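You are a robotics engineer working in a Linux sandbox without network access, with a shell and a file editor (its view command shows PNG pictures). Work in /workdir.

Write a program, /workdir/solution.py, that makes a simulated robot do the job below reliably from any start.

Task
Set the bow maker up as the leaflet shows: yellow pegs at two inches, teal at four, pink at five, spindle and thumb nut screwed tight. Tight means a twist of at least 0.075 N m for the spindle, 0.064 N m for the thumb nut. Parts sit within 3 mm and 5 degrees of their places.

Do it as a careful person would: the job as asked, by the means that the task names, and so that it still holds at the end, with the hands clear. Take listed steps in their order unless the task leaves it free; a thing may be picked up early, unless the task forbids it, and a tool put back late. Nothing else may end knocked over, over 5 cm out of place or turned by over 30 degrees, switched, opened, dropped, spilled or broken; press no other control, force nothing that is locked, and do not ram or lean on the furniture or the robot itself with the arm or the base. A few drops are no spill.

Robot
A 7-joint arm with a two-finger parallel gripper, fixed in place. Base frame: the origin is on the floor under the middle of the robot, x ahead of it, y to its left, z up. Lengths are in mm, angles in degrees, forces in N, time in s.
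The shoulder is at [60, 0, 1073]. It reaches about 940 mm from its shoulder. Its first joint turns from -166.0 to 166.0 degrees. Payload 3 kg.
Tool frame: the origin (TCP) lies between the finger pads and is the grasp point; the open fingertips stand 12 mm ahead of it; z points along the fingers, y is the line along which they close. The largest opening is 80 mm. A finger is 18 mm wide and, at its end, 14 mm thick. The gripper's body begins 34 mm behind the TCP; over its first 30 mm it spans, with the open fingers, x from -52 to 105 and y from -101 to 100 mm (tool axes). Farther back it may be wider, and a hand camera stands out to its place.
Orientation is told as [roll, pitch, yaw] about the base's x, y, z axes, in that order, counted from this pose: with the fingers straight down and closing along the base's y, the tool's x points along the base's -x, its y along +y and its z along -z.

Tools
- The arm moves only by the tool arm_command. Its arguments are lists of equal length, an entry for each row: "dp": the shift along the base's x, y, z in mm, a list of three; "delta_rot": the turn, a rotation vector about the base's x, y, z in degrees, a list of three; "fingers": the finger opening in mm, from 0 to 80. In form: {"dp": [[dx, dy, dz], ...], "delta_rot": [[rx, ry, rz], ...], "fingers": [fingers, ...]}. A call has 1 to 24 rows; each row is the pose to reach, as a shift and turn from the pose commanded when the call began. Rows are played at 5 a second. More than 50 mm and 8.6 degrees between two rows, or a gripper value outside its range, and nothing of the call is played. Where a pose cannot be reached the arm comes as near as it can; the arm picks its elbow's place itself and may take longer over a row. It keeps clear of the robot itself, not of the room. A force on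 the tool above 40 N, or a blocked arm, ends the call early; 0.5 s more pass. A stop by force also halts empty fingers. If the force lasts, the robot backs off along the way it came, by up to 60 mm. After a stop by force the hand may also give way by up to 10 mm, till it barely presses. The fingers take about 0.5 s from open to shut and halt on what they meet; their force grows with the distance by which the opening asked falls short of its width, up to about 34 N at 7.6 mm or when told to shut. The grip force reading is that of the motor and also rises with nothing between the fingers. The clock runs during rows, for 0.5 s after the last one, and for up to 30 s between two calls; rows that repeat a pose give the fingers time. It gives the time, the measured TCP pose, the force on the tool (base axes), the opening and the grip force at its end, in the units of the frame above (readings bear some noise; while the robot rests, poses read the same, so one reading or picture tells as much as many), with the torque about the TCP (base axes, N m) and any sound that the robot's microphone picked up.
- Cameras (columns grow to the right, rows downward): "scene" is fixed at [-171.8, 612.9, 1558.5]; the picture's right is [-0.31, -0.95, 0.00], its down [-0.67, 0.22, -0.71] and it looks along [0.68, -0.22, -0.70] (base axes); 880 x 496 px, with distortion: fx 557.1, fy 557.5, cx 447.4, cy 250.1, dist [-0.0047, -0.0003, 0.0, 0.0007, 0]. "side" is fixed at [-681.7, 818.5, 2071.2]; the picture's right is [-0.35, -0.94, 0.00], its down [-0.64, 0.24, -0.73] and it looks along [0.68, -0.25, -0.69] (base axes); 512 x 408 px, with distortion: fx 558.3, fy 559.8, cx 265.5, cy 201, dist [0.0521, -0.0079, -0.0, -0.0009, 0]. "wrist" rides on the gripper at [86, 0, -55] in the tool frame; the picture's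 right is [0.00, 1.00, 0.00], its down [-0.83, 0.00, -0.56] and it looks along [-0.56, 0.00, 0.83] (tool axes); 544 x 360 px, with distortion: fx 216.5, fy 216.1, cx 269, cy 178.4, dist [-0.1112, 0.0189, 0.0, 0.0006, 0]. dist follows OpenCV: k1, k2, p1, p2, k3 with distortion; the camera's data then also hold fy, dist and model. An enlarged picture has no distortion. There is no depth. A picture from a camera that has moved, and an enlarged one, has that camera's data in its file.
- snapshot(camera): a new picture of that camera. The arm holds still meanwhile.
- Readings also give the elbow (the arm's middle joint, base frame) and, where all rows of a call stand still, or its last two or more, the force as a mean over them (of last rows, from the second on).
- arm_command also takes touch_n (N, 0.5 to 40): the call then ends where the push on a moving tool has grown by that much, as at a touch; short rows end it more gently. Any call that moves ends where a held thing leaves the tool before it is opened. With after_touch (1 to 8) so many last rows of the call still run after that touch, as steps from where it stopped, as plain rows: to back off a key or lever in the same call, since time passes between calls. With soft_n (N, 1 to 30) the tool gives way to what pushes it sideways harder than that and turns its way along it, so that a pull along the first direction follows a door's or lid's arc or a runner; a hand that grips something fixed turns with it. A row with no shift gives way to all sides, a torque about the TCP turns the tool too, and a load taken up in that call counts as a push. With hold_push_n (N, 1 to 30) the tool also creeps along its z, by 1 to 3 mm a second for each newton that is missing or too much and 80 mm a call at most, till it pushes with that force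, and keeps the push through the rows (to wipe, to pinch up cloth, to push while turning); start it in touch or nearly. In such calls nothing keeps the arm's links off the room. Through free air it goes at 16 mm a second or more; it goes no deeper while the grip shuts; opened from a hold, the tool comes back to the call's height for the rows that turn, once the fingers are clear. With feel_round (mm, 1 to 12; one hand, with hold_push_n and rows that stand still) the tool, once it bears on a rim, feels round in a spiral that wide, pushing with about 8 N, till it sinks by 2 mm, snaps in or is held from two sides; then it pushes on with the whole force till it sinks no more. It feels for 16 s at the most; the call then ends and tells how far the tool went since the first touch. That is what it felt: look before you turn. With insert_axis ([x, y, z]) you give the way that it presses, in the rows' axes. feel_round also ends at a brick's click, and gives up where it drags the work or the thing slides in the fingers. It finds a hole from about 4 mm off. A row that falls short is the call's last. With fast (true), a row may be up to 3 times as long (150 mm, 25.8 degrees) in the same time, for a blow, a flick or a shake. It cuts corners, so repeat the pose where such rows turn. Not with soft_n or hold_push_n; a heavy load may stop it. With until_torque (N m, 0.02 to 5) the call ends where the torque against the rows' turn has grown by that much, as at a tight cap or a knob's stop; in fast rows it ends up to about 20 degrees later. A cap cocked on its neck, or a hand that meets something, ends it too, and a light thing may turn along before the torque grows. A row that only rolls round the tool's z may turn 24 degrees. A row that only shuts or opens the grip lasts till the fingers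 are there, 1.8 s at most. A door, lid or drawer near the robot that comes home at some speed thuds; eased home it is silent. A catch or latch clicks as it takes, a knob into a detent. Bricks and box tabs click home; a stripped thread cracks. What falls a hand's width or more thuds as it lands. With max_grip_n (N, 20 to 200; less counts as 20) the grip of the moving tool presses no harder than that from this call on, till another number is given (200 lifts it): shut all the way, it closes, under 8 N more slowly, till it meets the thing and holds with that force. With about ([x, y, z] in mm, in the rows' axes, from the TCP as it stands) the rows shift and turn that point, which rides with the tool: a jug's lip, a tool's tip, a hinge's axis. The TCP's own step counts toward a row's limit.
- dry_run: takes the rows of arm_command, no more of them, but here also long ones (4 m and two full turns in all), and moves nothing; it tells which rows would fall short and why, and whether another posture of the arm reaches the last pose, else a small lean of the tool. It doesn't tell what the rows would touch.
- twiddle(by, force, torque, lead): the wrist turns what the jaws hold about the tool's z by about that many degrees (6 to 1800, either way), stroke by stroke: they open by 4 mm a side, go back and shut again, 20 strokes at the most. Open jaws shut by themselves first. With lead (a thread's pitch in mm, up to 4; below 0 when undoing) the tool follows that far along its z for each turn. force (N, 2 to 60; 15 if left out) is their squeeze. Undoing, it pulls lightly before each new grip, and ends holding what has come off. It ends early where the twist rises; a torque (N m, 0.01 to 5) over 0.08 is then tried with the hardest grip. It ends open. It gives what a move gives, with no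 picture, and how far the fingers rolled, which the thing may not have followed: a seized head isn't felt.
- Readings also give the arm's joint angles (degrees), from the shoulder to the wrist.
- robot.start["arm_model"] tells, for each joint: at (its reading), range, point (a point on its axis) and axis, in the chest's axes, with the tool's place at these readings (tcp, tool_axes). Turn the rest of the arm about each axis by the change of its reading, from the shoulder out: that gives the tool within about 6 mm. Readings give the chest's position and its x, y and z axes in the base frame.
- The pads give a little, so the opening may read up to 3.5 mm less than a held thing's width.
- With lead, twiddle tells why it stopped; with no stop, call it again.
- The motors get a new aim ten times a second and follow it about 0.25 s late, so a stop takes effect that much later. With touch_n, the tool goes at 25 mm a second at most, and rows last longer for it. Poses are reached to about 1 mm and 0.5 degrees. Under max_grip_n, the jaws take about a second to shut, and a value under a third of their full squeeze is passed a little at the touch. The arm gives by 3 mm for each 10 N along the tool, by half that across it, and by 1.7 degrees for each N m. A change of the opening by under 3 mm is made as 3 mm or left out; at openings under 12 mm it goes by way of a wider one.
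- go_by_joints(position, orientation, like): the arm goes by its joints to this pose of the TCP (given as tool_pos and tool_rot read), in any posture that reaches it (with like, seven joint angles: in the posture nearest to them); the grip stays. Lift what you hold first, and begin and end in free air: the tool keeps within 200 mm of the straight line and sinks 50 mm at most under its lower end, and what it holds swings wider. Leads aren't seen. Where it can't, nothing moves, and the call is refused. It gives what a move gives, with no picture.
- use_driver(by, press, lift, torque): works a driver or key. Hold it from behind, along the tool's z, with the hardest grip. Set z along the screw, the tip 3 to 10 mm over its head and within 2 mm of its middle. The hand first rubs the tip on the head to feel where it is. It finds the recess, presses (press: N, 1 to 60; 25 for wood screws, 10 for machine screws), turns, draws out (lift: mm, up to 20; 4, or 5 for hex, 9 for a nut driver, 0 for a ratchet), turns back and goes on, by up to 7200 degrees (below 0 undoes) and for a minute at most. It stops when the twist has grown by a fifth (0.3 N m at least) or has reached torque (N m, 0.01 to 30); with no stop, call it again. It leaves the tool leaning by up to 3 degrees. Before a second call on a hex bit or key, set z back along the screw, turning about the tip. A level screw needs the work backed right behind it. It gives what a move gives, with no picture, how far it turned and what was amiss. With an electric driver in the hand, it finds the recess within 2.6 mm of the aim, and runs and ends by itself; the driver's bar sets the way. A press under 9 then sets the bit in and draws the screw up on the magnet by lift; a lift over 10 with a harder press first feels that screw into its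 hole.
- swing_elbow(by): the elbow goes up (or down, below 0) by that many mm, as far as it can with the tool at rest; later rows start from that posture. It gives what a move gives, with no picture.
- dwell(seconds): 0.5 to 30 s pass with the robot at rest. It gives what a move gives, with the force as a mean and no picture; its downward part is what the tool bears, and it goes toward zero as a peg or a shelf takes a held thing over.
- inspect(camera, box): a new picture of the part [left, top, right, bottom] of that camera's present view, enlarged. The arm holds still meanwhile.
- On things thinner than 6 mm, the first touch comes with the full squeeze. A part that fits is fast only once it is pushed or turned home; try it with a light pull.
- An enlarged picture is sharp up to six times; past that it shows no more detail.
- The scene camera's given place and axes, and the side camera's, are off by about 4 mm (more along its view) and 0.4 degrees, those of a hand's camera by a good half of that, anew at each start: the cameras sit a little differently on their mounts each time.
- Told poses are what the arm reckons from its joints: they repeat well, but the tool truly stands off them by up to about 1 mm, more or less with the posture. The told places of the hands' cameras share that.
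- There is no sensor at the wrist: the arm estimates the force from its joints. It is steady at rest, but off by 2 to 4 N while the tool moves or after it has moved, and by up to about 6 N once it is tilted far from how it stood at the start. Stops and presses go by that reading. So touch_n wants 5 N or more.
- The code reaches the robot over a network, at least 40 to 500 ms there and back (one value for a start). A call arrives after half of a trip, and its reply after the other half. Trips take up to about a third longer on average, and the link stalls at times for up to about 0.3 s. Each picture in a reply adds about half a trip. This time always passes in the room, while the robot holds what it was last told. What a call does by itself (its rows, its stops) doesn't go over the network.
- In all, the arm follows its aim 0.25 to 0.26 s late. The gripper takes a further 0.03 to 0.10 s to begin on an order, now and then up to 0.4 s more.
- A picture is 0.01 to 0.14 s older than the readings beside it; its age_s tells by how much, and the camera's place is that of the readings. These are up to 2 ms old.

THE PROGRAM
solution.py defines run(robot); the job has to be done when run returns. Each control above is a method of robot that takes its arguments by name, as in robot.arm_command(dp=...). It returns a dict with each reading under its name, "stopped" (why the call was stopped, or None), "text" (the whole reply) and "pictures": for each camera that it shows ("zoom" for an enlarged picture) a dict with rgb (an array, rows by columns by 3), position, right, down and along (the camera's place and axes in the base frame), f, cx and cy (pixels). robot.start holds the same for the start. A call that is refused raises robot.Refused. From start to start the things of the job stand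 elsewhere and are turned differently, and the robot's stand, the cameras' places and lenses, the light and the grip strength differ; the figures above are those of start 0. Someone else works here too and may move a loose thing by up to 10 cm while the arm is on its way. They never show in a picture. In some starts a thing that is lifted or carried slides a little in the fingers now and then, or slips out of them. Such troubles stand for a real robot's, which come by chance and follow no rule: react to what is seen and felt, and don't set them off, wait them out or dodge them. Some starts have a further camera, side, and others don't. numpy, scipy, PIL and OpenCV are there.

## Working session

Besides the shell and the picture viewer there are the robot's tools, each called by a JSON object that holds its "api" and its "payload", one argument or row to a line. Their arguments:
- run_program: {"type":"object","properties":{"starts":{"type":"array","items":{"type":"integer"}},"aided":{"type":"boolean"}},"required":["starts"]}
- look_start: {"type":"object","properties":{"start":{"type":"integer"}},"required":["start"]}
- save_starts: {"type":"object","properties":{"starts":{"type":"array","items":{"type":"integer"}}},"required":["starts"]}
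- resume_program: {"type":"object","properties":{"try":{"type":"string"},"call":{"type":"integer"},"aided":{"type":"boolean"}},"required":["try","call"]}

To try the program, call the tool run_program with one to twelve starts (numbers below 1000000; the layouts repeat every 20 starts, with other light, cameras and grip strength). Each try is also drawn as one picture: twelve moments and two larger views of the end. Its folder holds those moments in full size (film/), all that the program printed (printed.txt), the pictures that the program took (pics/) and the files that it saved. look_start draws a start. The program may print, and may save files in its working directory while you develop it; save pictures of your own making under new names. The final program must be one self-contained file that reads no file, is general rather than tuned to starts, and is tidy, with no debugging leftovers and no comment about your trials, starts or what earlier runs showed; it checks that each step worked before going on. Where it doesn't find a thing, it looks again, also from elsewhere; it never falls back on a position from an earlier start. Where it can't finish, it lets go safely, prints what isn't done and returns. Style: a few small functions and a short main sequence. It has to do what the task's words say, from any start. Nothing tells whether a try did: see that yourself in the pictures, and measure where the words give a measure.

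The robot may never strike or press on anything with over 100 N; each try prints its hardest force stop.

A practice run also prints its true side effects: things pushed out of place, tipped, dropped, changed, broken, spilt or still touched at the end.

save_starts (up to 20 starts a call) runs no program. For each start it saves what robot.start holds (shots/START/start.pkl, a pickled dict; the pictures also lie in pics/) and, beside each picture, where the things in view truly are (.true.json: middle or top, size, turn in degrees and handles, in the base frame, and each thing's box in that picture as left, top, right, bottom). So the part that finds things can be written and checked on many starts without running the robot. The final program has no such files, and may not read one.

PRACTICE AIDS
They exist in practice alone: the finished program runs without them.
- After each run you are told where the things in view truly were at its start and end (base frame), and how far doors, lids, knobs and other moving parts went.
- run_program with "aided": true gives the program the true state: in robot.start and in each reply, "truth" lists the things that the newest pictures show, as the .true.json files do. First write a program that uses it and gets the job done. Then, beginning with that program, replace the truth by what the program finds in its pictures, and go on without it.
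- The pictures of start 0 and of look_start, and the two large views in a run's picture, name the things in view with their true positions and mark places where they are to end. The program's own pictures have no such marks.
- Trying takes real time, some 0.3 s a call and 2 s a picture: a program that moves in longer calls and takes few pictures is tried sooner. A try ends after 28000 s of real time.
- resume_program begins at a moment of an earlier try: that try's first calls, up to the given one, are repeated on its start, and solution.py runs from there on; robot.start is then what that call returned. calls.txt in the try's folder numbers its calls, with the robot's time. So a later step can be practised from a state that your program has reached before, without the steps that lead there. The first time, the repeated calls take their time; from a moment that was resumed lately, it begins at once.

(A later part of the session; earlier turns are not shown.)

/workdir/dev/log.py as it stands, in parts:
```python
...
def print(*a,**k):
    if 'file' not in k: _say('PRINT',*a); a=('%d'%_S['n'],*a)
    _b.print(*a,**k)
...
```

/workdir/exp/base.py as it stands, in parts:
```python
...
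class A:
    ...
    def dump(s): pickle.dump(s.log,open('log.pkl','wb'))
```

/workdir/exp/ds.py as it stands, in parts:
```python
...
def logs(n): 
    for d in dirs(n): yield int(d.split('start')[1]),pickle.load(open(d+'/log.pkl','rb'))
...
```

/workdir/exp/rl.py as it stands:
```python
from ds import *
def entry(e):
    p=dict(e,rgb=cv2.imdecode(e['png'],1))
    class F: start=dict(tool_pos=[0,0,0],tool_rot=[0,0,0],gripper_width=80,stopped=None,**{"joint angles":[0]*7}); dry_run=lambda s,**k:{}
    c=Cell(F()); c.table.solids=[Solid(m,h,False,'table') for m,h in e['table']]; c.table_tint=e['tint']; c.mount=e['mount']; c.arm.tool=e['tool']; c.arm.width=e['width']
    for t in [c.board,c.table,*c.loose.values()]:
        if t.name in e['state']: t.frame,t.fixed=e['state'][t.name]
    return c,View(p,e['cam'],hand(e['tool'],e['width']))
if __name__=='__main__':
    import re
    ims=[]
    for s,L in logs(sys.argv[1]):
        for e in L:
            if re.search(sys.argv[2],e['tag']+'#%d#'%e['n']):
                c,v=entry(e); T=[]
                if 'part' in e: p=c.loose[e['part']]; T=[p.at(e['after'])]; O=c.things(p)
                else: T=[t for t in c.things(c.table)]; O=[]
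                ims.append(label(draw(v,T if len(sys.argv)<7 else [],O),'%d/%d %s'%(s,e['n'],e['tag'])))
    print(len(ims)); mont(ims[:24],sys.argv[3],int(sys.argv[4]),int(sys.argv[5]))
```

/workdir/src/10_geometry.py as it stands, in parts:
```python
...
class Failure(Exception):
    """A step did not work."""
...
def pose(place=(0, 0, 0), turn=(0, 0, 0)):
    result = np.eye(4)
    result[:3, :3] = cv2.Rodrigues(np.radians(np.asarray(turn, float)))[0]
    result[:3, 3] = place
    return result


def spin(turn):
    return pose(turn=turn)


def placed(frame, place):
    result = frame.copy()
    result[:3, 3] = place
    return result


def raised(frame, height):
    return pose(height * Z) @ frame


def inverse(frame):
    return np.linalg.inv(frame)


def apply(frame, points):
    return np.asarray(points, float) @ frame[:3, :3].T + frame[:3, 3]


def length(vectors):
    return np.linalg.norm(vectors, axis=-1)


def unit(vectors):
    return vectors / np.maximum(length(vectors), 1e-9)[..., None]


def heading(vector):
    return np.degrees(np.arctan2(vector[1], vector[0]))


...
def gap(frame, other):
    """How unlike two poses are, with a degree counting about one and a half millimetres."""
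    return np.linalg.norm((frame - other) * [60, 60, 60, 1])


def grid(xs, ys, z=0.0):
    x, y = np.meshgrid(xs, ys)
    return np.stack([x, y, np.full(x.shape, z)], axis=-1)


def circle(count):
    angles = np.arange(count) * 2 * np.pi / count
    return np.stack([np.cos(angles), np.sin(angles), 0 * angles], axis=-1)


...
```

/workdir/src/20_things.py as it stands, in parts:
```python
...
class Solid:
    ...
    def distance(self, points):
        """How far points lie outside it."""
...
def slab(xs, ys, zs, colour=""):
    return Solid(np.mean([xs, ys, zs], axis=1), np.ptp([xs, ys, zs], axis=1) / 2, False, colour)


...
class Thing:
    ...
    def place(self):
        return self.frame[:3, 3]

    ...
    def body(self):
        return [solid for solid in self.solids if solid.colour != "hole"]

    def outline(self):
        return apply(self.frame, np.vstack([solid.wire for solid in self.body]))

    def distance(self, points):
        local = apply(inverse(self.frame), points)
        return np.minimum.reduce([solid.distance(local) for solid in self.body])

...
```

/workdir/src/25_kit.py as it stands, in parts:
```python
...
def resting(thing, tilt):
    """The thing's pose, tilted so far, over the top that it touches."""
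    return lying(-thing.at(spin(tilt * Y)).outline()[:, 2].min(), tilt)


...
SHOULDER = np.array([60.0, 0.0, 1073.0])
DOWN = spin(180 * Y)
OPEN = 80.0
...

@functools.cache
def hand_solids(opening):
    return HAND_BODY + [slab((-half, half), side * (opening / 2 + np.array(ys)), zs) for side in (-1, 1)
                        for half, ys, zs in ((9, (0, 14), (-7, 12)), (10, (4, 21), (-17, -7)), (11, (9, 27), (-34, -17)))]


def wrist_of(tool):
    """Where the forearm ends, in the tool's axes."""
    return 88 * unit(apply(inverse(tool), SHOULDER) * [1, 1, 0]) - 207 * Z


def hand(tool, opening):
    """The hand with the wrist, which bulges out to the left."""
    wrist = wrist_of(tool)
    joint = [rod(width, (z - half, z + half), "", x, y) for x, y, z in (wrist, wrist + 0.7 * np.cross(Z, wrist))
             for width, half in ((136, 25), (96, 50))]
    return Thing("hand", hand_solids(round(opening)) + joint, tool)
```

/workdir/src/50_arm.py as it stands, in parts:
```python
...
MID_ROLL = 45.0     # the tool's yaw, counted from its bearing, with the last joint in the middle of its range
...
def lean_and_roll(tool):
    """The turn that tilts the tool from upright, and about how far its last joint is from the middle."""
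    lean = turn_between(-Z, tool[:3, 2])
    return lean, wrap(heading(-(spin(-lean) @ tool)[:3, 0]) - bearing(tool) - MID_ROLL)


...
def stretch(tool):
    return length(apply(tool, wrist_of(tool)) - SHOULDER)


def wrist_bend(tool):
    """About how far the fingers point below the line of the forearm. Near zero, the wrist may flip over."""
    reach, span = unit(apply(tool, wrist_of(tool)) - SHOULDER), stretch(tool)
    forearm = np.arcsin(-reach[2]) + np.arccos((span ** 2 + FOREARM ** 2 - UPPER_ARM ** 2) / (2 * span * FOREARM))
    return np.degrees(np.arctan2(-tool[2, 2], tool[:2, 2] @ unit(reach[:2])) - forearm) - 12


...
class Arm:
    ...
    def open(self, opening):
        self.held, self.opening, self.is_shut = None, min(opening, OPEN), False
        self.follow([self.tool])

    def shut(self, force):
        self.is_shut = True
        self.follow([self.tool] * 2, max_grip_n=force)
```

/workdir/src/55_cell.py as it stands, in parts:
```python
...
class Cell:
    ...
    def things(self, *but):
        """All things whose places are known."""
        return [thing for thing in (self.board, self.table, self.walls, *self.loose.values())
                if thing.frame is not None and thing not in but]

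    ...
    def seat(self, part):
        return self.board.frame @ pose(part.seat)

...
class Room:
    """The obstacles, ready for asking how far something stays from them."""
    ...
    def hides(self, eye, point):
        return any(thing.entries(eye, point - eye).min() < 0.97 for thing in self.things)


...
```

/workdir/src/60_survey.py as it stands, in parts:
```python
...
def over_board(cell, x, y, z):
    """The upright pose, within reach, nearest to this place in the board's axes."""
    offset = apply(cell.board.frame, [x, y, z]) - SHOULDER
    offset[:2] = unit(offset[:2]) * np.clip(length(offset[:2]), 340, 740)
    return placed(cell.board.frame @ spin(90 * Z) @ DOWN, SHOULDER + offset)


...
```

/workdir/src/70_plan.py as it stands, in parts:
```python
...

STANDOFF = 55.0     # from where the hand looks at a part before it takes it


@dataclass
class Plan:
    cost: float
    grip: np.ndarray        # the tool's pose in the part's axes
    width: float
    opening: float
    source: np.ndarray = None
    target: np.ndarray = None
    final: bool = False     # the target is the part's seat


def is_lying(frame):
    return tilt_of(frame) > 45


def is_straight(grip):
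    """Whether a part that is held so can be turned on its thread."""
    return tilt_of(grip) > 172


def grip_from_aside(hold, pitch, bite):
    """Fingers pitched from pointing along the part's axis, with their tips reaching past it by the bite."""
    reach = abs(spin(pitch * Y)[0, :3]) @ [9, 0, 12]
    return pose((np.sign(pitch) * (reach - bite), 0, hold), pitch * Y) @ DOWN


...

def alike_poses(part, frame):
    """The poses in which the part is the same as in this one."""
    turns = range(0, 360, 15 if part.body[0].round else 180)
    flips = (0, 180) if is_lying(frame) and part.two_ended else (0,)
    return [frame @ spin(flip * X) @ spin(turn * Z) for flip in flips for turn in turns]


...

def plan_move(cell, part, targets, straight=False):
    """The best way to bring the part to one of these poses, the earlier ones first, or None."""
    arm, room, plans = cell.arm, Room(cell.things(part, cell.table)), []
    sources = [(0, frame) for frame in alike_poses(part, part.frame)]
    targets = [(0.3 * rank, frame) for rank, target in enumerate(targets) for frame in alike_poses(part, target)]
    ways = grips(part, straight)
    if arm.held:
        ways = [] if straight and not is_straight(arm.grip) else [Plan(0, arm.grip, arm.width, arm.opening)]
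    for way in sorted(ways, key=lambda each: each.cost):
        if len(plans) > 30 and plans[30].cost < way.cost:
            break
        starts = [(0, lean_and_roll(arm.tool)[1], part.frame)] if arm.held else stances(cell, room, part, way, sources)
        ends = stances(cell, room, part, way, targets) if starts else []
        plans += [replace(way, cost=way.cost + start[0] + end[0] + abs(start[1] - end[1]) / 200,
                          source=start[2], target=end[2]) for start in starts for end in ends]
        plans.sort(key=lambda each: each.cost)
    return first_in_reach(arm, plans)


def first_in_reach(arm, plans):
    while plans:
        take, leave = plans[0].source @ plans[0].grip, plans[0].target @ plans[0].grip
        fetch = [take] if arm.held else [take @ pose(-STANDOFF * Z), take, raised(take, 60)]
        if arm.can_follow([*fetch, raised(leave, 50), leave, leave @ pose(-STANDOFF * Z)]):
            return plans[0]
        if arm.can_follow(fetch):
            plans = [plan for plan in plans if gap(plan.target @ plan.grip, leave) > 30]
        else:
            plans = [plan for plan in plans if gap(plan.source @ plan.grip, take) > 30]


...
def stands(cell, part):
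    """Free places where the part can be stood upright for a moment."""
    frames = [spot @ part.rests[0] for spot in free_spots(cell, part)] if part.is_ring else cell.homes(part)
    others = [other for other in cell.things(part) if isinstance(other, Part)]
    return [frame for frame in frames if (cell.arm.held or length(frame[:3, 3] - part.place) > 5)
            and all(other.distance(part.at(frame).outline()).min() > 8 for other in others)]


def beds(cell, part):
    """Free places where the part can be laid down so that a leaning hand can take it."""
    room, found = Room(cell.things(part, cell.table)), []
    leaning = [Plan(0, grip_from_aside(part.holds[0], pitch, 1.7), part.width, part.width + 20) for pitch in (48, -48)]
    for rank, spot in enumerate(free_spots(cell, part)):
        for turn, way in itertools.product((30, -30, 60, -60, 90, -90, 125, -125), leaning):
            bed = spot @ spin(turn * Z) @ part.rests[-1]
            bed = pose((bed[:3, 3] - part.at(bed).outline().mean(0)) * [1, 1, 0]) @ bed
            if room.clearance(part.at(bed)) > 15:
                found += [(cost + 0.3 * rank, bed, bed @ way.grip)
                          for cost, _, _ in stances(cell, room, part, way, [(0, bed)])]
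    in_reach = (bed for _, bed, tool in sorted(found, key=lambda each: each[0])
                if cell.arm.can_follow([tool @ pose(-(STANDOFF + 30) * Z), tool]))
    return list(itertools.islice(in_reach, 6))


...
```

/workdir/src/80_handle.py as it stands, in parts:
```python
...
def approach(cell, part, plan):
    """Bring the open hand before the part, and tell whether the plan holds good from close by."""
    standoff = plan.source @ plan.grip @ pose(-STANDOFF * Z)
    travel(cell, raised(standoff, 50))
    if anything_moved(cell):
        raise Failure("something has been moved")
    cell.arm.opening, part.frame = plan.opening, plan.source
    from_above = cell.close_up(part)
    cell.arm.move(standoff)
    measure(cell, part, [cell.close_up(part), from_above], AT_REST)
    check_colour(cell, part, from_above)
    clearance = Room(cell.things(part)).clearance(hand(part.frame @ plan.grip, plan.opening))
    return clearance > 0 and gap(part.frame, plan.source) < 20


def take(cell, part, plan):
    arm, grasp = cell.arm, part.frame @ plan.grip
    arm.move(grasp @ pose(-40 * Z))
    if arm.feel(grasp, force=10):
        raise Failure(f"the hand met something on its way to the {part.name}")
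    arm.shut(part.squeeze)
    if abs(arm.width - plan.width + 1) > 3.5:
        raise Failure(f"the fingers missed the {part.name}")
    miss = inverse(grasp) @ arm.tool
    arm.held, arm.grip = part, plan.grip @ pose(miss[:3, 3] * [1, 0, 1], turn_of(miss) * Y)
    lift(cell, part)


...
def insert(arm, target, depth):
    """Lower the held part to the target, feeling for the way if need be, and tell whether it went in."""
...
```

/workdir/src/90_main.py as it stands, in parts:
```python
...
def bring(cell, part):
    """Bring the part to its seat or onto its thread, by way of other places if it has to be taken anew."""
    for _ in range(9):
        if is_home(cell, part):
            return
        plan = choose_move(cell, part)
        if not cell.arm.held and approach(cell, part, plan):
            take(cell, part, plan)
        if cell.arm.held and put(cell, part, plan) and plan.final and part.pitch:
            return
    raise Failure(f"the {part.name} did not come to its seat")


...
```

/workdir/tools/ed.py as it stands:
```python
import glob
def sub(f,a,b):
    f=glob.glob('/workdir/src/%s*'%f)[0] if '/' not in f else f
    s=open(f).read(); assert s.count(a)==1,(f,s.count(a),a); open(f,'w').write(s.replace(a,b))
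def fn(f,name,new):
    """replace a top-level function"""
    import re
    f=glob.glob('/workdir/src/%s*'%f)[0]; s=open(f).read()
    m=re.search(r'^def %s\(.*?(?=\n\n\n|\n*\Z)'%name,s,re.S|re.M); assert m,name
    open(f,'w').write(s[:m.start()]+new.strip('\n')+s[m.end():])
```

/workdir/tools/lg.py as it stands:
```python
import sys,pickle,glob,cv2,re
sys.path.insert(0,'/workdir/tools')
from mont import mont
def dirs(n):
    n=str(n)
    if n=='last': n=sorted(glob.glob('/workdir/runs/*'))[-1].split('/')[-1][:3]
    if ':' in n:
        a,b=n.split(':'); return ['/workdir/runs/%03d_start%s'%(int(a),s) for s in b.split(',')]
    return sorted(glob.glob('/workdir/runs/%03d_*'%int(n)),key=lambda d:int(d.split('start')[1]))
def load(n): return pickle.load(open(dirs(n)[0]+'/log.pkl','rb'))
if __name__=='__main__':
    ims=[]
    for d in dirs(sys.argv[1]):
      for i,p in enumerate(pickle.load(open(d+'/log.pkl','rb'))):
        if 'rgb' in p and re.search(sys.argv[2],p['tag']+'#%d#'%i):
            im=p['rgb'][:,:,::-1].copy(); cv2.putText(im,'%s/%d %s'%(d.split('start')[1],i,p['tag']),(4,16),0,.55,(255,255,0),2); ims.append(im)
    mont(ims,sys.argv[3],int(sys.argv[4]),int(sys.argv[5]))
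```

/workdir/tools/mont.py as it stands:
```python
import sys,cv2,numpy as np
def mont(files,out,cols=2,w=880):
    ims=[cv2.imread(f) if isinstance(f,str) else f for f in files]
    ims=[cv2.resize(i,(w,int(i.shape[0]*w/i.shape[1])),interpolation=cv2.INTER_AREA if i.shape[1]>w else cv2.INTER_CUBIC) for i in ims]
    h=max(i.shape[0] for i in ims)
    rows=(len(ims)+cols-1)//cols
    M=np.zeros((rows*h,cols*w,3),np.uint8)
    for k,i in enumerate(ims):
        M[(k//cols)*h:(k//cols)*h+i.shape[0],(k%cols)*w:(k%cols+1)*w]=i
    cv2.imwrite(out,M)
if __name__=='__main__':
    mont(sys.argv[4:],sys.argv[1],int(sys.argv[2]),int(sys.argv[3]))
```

View /workdir/v/c3.png

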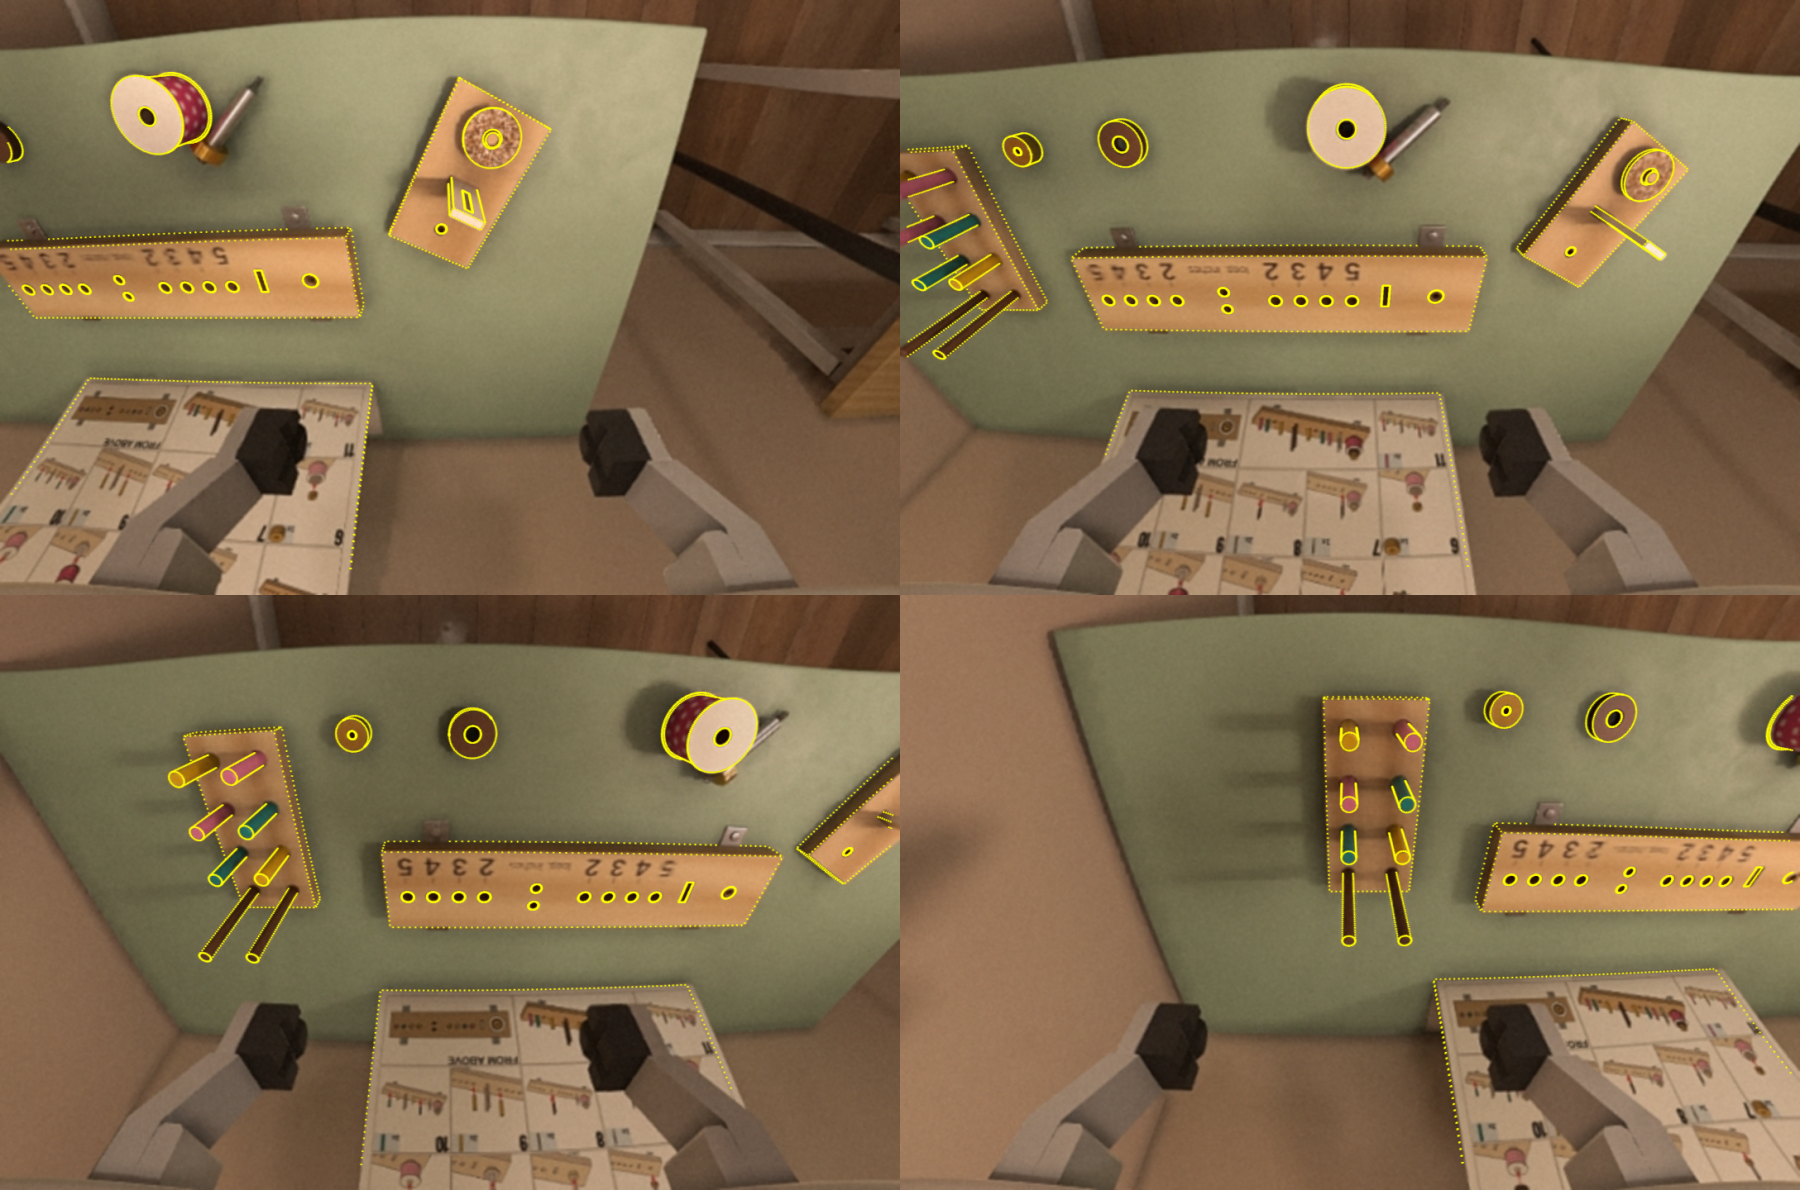

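```bash
cd /workdir && python3 - <<'P'
import sys; sys.path.insert(0,'tools')
from ed import *
sub('70','''    grip: np.ndarray        # the tool's pose in the part's axes
    width: float
''','''    grip: np.ndarray        # the tool's pose in the part's axes
    catch: np.ndarray       # the same before the fingers shut, which may turn the part
    width: float
''')
fn('70','grips','''
def pinches(cost, grip, width, skew=0):
    """Plans for a grip, with more or with less play. With a skew, the fingers turn the part so far as they shut."""
    pivot, slant = pose(grip[2, 3] * Z), np.radians(abs(skew))
    catch = pivot @ spin(skew * X) @ inverse(pivot) @ grip
    return [Plan(cost + extra, grip, catch, width, min(OPEN, (width + play + 18 * np.sin(slant)) / np.cos(slant)))
            for extra, play in ((0, 10), (3, 6))]


def standing_grips(part, straight):
    for (rank, hold), pitch in itertools.product(enumerate(part.holds), [0] if straight else range(-45, 46, 15)):
        yield from pinches(0.6 * rank + abs(pitch) / 10, pose(hold * Z, pitch * Y) @ DOWN, part.width)


def lying_grips(part):
    """The ways to take a lying part: by its flanks, by its flanks askew, or by its ends."""
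    core, collared = part.body[0], part.name == "spindle"
    holds = [*part.holds, 0] + [-hold for hold in part.holds if not (part.two_ended or collared)]
    bites = (12, 7, 4.7, 3.7) if core.round else (4.7, 1.7)
    for (rank, hold), side in itertools.product(enumerate(holds), (1, -1)):
        width = part.width if hold else 2 * core.half[1]
        for pitch, bite in itertools.product((48, 58, 75, 90, 115, 135), bites):
            yield from pinches(0.6 * rank + 12 / bite, grip_from_aside(hold, side * pitch, bite), width)
        for pitch, skew in itertools.product((55, 90, 125), () if part.is_ring else (20, -20, 40, -40, 58, -58)):
            yield from pinches(12 + abs(skew) / 10, grip_from_aside(hold, side * pitch, bites[-1]), width, skew)
    for side, shift, bite in itertools.product((90, -90), (0, 5, -5, 8, -8), (-7.4,) if collared else (4.7, 1.7)):
        if 2 * core.half[2] < OPEN - 10:
            grip = pose((bite - 12, shift, 0), 90 * Y) @ spin(side * Z)
            yield from pinches(7 + abs(shift) / 4 + (bite == 1.7), grip, 2 * core.half[2] + 1)
''')
fn('70','stances','''
def stances(cell, room, part, grip, opening, frames):
    """Those poses of the part in which the hand has room to hold it so, each with a cost and the hand's roll."""
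    result, frames = [], np.reshape(frames, (-1, 4, 4))
    tips = apply(grip, grid((-9, 9), (-14 - opening / 2, 14 + opening / 2), 12).reshape(-1, 3))
    tips = tips @ frames[:, :3, :3].transpose(0, 2, 1) + frames[:, None, :3, 3]
    possible = np.all([thing.distance(tips).min(1) > 1.2 for thing in (cell.table, *room.broad)], axis=0)
    for frame in frames[possible & ((frames @ grip)[:, 2, 2] < -np.cos(np.radians(MOST_LEAN)))]:
        tool = frame @ grip
        lean, roll = lean_and_roll(tool)
        if abs(roll) > 150 - length(lean) / 2 or stretch(tool) > 704:
            continue
        hands = [hand(tool @ pose(-back * Z), opening) for back in (0, 25, STANDOFF)]
        clearance = room.clearance(hands[0])
        if clearance > 1.2 and min(hands[0].distance(part.at(frame).outline()).min(),
                                   *map(room.clearance, hands[1:])) > 1.2 < cell.table.distance(hands[0].outline()).min():
            blind = room.hides((hands[1].frame @ cell.mount)[:3, 3], apply(frame, grip[2, 3] / 2 * Z))
            strain = (length(lean) / 20 + abs(roll + MID_ROLL) / 200 + max(0, stretch(tool) - 680) / 10
                      + max(0, 15 - wrist_bend(tool)) * length(lean) / 300)
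            mishaps = sum(gap(tool, other) < 80 for other in cell.mishaps)
            result.append((strain + 0.7 * max(0, 7 - clearance) + 2 * blind + mishaps, roll, frame))
    return result


def ways_to_take(cell, room, part, plan):
    """The stances for taking the part from where it is, with room for it to turn as the fingers shut."""
    if cell.arm.held:
        return [(0, lean_and_roll(cell.arm.tool)[1], part.frame)]
    starts = stances(cell, room, part, plan.catch, plan.opening, alike_poses(part, part.frame))
    if gap(plan.catch, plan.grip) < 1:
        return starts
    turned = [part.at(frame @ plan.catch @ inverse(plan.grip)) for _, _, frame in starts]
    return [start for start, after in zip(starts, turned)
            if min(room.clearance(after), cell.table.distance(after.outline()).min()) > -2.5]
''')
fn('70','plan_move','''
def plan_move(cell, part, targets, straight=False):
    """The best way to bring the part to one of these poses, the earlier ones first, or None."""
    arm, room, plans = cell.arm, Room(cell.things(part, cell.table)), []
    ways = standing_grips(part, straight) if straight or not is_lying(part.frame) else lying_grips(part)
    if arm.held:
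        ways = [] if straight and not is_straight(arm.grip) else [Plan(0, arm.grip, arm.grip, arm.width, arm.opening)]
    targets = [alike_poses(part, target) for target in targets]
    for way in sorted(ways, key=lambda each: each.cost):
        if len(plans) > 30 and plans[30].cost < way.cost:
            break
        starts = ways_to_take(cell, room, part, way)
        for rank, frames in enumerate(targets if starts else []):
            ends = stances(cell, room, part, way.grip, way.opening, frames)
            plans += [replace(way, cost=way.cost + 0.3 * rank + start[0] + end[0] + abs(start[1] - end[1]) / 200,
                              source=start[2], target=end[2]) for start in starts for end in ends]
        plans.sort(key=lambda each: each.cost)
    return first_in_reach(arm, plans)
''')
fn('70','alike_poses','''
@functools.cache
def symmetries(is_round, reversible):
    return np.array([spin(flip * X) @ spin(turn * Z)
                     for flip in (0, 180)[:1 + reversible] for turn in range(0, 360, 15 if is_round else 180)])


def alike_poses(part, frame):
    """The poses in which the part is the same as in this one."""
    if part.body[0].round and is_lying(frame):
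        frame = frame @ spin(heading(frame[2]) * Z)
    return frame @ symmetries(part.body[0].round, bool(part.two_ended and is_lying(frame)))
''')
sub('70','take, leave = plans[0].source @ plans[0].grip,','take, leave = plans[0].source @ plans[0].catch,')
sub('70','if gap(plan.source @ plan.grip, take) > 30]','if gap(plan.source @ plan.catch, take) > 30]')
sub('70','''leaning = [Plan(0, grip_from_aside(part.holds[0], pitch, 1.7), part.width, part.width + 20) for pitch in (48, -48)]''','''leaning = [grip_from_aside(part.holds[0], pitch, 1.7) for pitch in (48, -48)]''')
sub('70','for turn, way in itertools.product((30,','for turn, grip in itertools.product((30,')
sub('70','''                found += [(cost + 0.3 * rank, bed, bed @ way.grip)
                          for cost, _, _ in stances(cell, room, part, way, [(0, bed)])]''','''                found += [(cost + 0.3 * rank, bed, bed @ grip)
                          for cost, _, _ in stances(cell, room, part, grip, part.width + 20, bed)]''')
sub('70','''before it takes it
''','''before it takes it
MOST_LEAN = 62.0    # of the hand
''')
sub('80','standoff = plan.source @ plan.grip @','standoff = plan.source @ plan.catch @')
sub('80','hand(part.frame @ plan.grip, plan.opening)','hand(part.frame @ plan.catch, plan.opening)')
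sub('80','arm, grasp = cell.arm, part.frame @ plan.grip','arm, grasp = cell.arm, part.frame @ plan.catch')
P
cd exp; cat > f1.py <<'P'
# synthetic falls -> is there any grip?
from rl import *
import os
def scenes():
    f='/workdir/exp/scenes.pkl'
    if not os.path.exists(f):
        out={}
        for r in ('20','21','22'):
            for s,L in logs(r):
                out[s]=next(e for e in L if e['tag']=='wide')
        pickle.dump(out,open(f,'wb'))
    return pickle.load(open(f,'rb'))
def stage(e,k):
    c,_=entry(e); (m,h),=e['table']; (left,front,_),(right,back,_)=m-h,m+h
    c.walls.solids=[slab(xs,ys,(-80,800)) for xs,ys in (((left,right),(back,back+300)),((left-300,left),(front,back)),((right,right+300),(front,back)))]; c.walls.frame=c.board.frame
    c.arm.tool=over_board(c,-50,-100,240)
    for p in c.parts[:k]: p.frame=c.seat(p); p.fixed=True
    return c,c.parts[k]
def fall(c,p,rng):
    room=Room([replace(t,margin=0) for t in c.things(p,c.table)]); a=p.place.copy(); b=c.seat(p)[:3,3]
    while True:
        at=a+np.clip(rng.uniform(-.2,1.2),0,1)*(b-a)+rng.normal(size=3)*45; kind=rng.choice(['flat','roll','lean'],p=[.4,.4,.2]); at[2]=c.board.place[2]-22; base='table'
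        for t in c.things():
            if t.body[0].colour=='wood' and t.distance(at+8*Z)<0: at[2]=apply(t.frame,t.body[0].middle+t.body[0].half)[2]; base=t.name
        if c.table.distance(at*[1,1,0]+[0,0,720])>-15: continue
        for _ in range(20):
            F=pose(at+.05*Z,rng.uniform(0,360)*Z)@(p.rests[-1] if kind!='lean' else resting(p,rng.uniform(58,82) if rng.random()<.5 or p.two_ended else rng.uniform(103,122)))
            if room.clearance(p.at(F))>-.6: break
        else: continue
        if kind=='flat': return F,kind,base
        d=np.cross(Z,unit(F[:3,2]*[1,1,0]))*rng.choice([-1,1]) if kind=='roll' else unit(F[:3,2]*[1,1,0])*np.sign(F[2,2])
        for i in range(120):
            G=pose(d)@F
            if room.clearance(p.at(G))<-.6: break
            F=G
        else: continue
        mid=p.at(F).outline().mean(0)
        if base!='table' and next(t for t in c.things() if t.name==base).distance(np.r_[mid[:2],at[2]-3])>0: continue
        return F,kind,base
def ways(c,p):
    room=Room(c.things(p,c.table)); out=set()
    for w in sorted(lying_grips(p),key=lambda w:w.cost):
        k='skew' if gap(w.catch,w.grip)>1 else 'end' if abs(w.grip[2,1])>.9 else 'side'
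        if k not in out and ways_to_take(c,room,p,w):
            out.add(k)
            if k=='side': break
    return 'side' if 'side' in out else 'end' if 'end' in out else 'skew' if out else 'NONE'
if __name__=='__main__':
    S=scenes(); rng=np.random.default_rng(int(sys.argv[1])); R=[]; t0=time.time()
    while time.time()-t0<float(sys.argv[2]):
        s=rng.choice(list(S)); k=rng.choice([0,5,6,7,8,9,10,11,12,13],p=[.25,.09,.12,.12]+[.07]*6); c,p=stage(S[s],k); p.frame,kind,base=fall(c,p,rng)
        R.append(dict(s=s,k=k,F=p.frame,kind=kind,base=base,name=p.name.split()[-1],res=ways(c,p)))
    pickle.dump(R,open('/workdir/exp/falls%s.pkl'%sys.argv[1],'wb'))
P
cat > f2.py <<'P'
import pickle,glob,collections
R=[r for f in glob.glob('/workdir/exp/falls*.pkl') for r in pickle.load(open(f,'rb'))]
for n in ('spindle','guide','dowel','peg'):
    print(n,dict(collections.Counter(r['res'] for r in R if r['name']==n)),dict(collections.Counter(str(r['kind'])+'/'+r['base'] for r in R if r['name']==n and r['res']=='NONE')))
P
export OMP_NUM_THREADS=1; python3 -c "import f1; print(len(f1.scenes()))"; (python3 f1.py 1 300 & python3 f1.py 2 300; wait); python3 f2.py
```

```text
16
spindle {'side': 196, 'end': 36, 'NONE': 17, 'skew': 1} {'flat/table': 8, 'roll/table': 9}
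guide {'side': 79, 'NONE': 25, 'skew': 6} {'flat/table': 12, 'roll/table': 12, 'roll/board': 1}
dowel {'side': 170, 'NONE': 70, 'skew': 10} {'roll/table': 32, 'flat/table': 29, 'lean/table': 4, 'roll/peg block': 2, 'flat/peg block': 3}
peg {'side': 237, 'end': 66, 'NONE': 65, 'skew': 25} {'flat/table': 11, 'roll/table': 31, 'flat/board': 7, 'lean/table': 4, 'flat/peg block': 3, 'roll/board': 7, 'roll/peg block': 2}
```

```bash
cd /workdir/exp; cat > f3.py <<'P'
from f1 import *
def sketch(c,p,text,extra=()):
    im=np.full((300,300,3),255,np.uint8); B=inverse(c.board.frame); m=apply(B,p.place)
    px=lambda P:((apply(B,P)-m)[:,:2]*[.9,-.9]+150).astype(np.int32)
    for t in sorted(c.things(c.table,p),key=lambda t:isinstance(t,Part))+[p]+list(extra):
        for so in t.body[:1] if t.name=='leaflet' else t.body:
            h=cv2.convexHull(px(apply(t.frame,so.wire)))
            if t in extra: cv2.polylines(im,[h],True,(0,150,0)); continue
            cv2.fillConvexPoly(im,h,(0,0,255) if t is p else (200,80,0) if isinstance(t,Part) else (140,190,220) if so.colour=='wood' else (170,170,170))
    d=unit((SHOULDER-p.place)*[1,1,0]); a=px(np.array([p.place+120*d,p.place+150*d])); cv2.arrowedLine(im,tuple(map(int,a[0])),tuple(map(int,a[1])),(0,0,0),1,tipLength=.3)
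    cv2.putText(im,text+' r%d'%length((p.place-SHOULDER)[:2]),(3,14),0,.45,(0,0,0),1); cv2.rectangle(im,(0,0),(299,299),(0,0,0)); return im
def load(): return [r for f in sorted(glob.glob('/workdir/exp/falls*.pkl')) for r in pickle.load(open(f,'rb'))]
if __name__=='__main__':
    S=scenes(); ims=[]
    for i,r in enumerate(load()):
        if r['res']=='NONE' and len(ims)<42:
            c,p=stage(S[r['s']],r['k']); p.frame=r['F']; ims.append(sketch(c,p,'%d %s %s'%(i,r['name'],r['kind'])))
    mont(ims,'../v/f3.png',7,260)
P
python3 f3.py
```

```text
(no output)
```

View /workdir/v/f3.png

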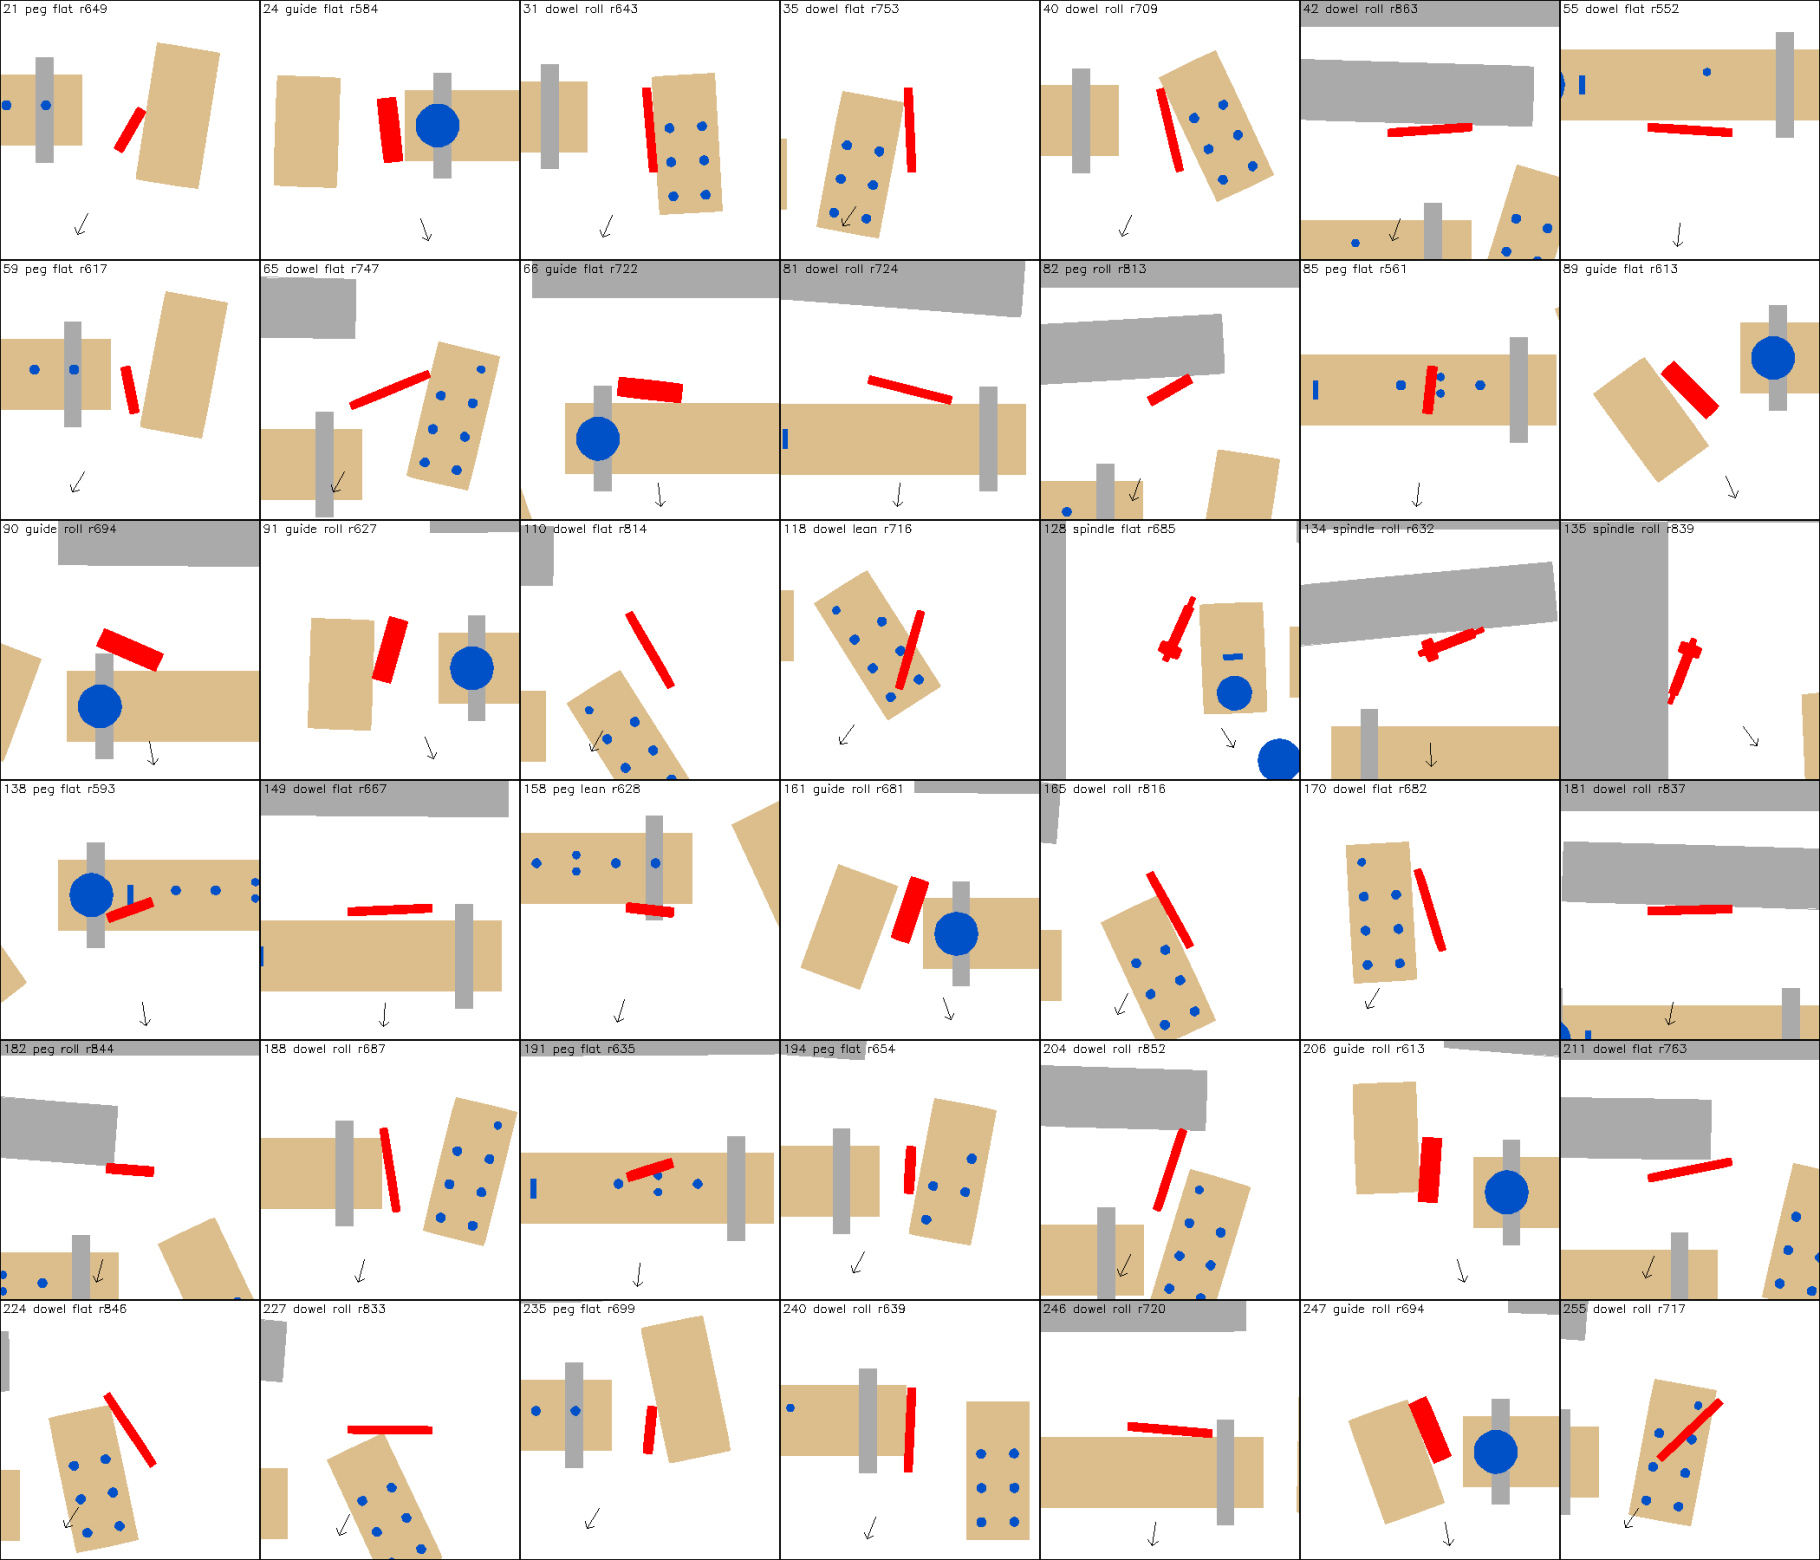

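```bash
cd /workdir && python3 - <<'P'
import sys; sys.path.insert(0,'tools')
from ed import *
fn('70','choose_move','''
def pushers(part, side):
    """The poses of the shut hand, in the part's axes, that are about to push it along the x of this side."""
    outline = apply(inverse(side), part.outline())
    rear = outline[outline[:, 0] < outline[:, 0].min() + 3].mean(0)
    for yaw, pitch in itertools.product(range(0, 360, 15), (0, 18, -18, 32, -32, 45, -45)):
        tool = spin(yaw * Z) @ DOWN @ spin(pitch * Y)
        tips = apply(tool, fingertips(0))
        tips = tips[tips[:, 2] < tips[:, 2].min() + 6]
        front = tips[tips[:, 0] > tips[:, 0].max() - 1, 1]
        for aside in np.unique(np.percentile(front, (10, 50, 90)).round()) if abs(tool[0, 2]) < 0.35 else ():
            place = [rear[0] - tips[:, 0].max() - 6, rear[1] - aside, outline[:, 2].min() - tips[:, 2].min() + 1.5]
            yield inverse(part.frame) @ side @ placed(tool, place)


def slides(cell, room, part, direction):
    """The poses through which the part can slide this way, without meeting anything or leaving its top."""
    frames = [part.frame]
    for step in range(1, 14):
        moved = part.at(pose(10 * step * direction) @ part.frame)
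        under = [*moved.outline().mean(0)[:2], moved.outline()[:, 2].min() - 3] + 12 * circle(4)
        if (min(thing.distance(under).max() for thing in (cell.table, *room.broad)) > 0
                or room.clearance(moved) < min(room.clearance(part), 0) - 1):
            break
        frames.append(moved.frame)
    return frames


def plan_push(cell, part):
    """The best way to push a lying part, with shut fingers, to where they can take it; or None."""
    room, plans = Room(cell.things(part, cell.table)), []
    for quarter, veers in zip(range(0, 360, 90), [(0, 15, -15, 30, -30), (0,)] * 2):
        side = spin((heading(part.frame[:3, 2]) + quarter) * Z)
        starts = sorted(((cost, grip) for grip in pushers(part, side)
                         for cost, _, _ in stances(cell, room, part, grip, 0, part.frame)), key=lambda each: each[0])
        for veer in veers:
            left = starts
            for step, frame in enumerate(slides(cell, room, part, (side @ spin(veer * Z))[:3, 0])):
                left = [start for start in left if room.clearance(hand(frame @ start[1], 0)) > 1.2]
                if left and step % 2 and step > 2 and any(ways_to_take(cell, room, part.at(frame), way)
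                                                          for way in list(lying_grips(part))[::2]):
                    plans += [Plan(cost + step / 3 + abs(veer) / 15, grip, grip, 0, 0, part.frame, frame)
                              for cost, grip in left]
                    break
    return first_in_reach(cell.arm, sorted(plans, key=lambda each: each.cost))


def choose_move(cell, part, to_seat=True):
    """The next move of the part: to its seat if that can be done, or else to where it can be taken anew."""
    plan = to_seat and plan_move(cell, part, [raised(cell.seat(part), part.release)], straight=part.pitch > 0)
    if plan:
        return replace(plan, final=True)
    plan = plan_move(cell, part, stands(cell, part)) or plan_move(cell, part, beds(cell, part))
    if not plan and is_lying(part.frame) and not cell.arm.held:
        plan = plan_push(cell, part)
    if not plan:
        raise Failure(f"there is no room to move the {part.name}")
    return plan
''')
sub('70','''    tips = apply(grip, grid((-9, 9), (-14 - opening / 2, 14 + opening / 2), 12).reshape(-1, 3))
    tips = tips @ frames''','''    tips = apply(grip, fingertips(opening)) @ frames''')
sub('25','''def wrist_of(tool):''','''def fingertips(opening):
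    return grid((-9, 9), (-14 - opening / 2, 14 + opening / 2), 12).reshape(-1, 3)


def wrist_of(tool):''')
P
cd exp; cat > f4.py <<'P'
from f3 import *
S=scenes(); out=[]; t0=time.time()
for i,r in [(i,r) for i,r in enumerate(load()) if r['res']=='NONE'][int(sys.argv[1]):84:2]:
    if time.time()-t0>500: break
    c,p=stage(S[r['s']],r['k']); p.frame=r['F']; t=time.time(); plan=plan_push(c,p)
    out.append((i,r['name'],plan is not None,sketch(c,p,'%d %s %.0fs'%(i,r['name'],time.time()-t),[] if plan is None else [p.at(plan.target),Thing('h',hand_solids(0)[:1]+hand_solids(0)[3:4]+hand_solids(0)[7::3],plan.source@plan.grip)])))
pickle.dump(out,open('/tmp/f4_%s.pkl'%sys.argv[1],'wb'))
P
cat > f5.py <<'P'
from ds import *
import collections
O=sorted([x for k in (0,1) for x in pickle.load(open('/tmp/f4_%d.pkl'%k,'rb'))],key=lambda x:x[0])
print(sorted(collections.Counter((x[1],x[2]) for x in O).items())); mont([x[3] for x in O if len(sys.argv)<2 or not x[2]][:35],'../v/f3.png',7,240)
P
export OMP_NUM_THREADS=1; (python3 f4.py 0 & python3 f4.py 1; wait); python3 f5.py
```

```text
[(('dowel', False), 21), (('dowel', True), 15), (('guide', False), 6), (('guide', True), 10), (('peg', False), 13), (('peg', True), 15), (('spindle', False), 3), (('spindle', True), 1)]
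```

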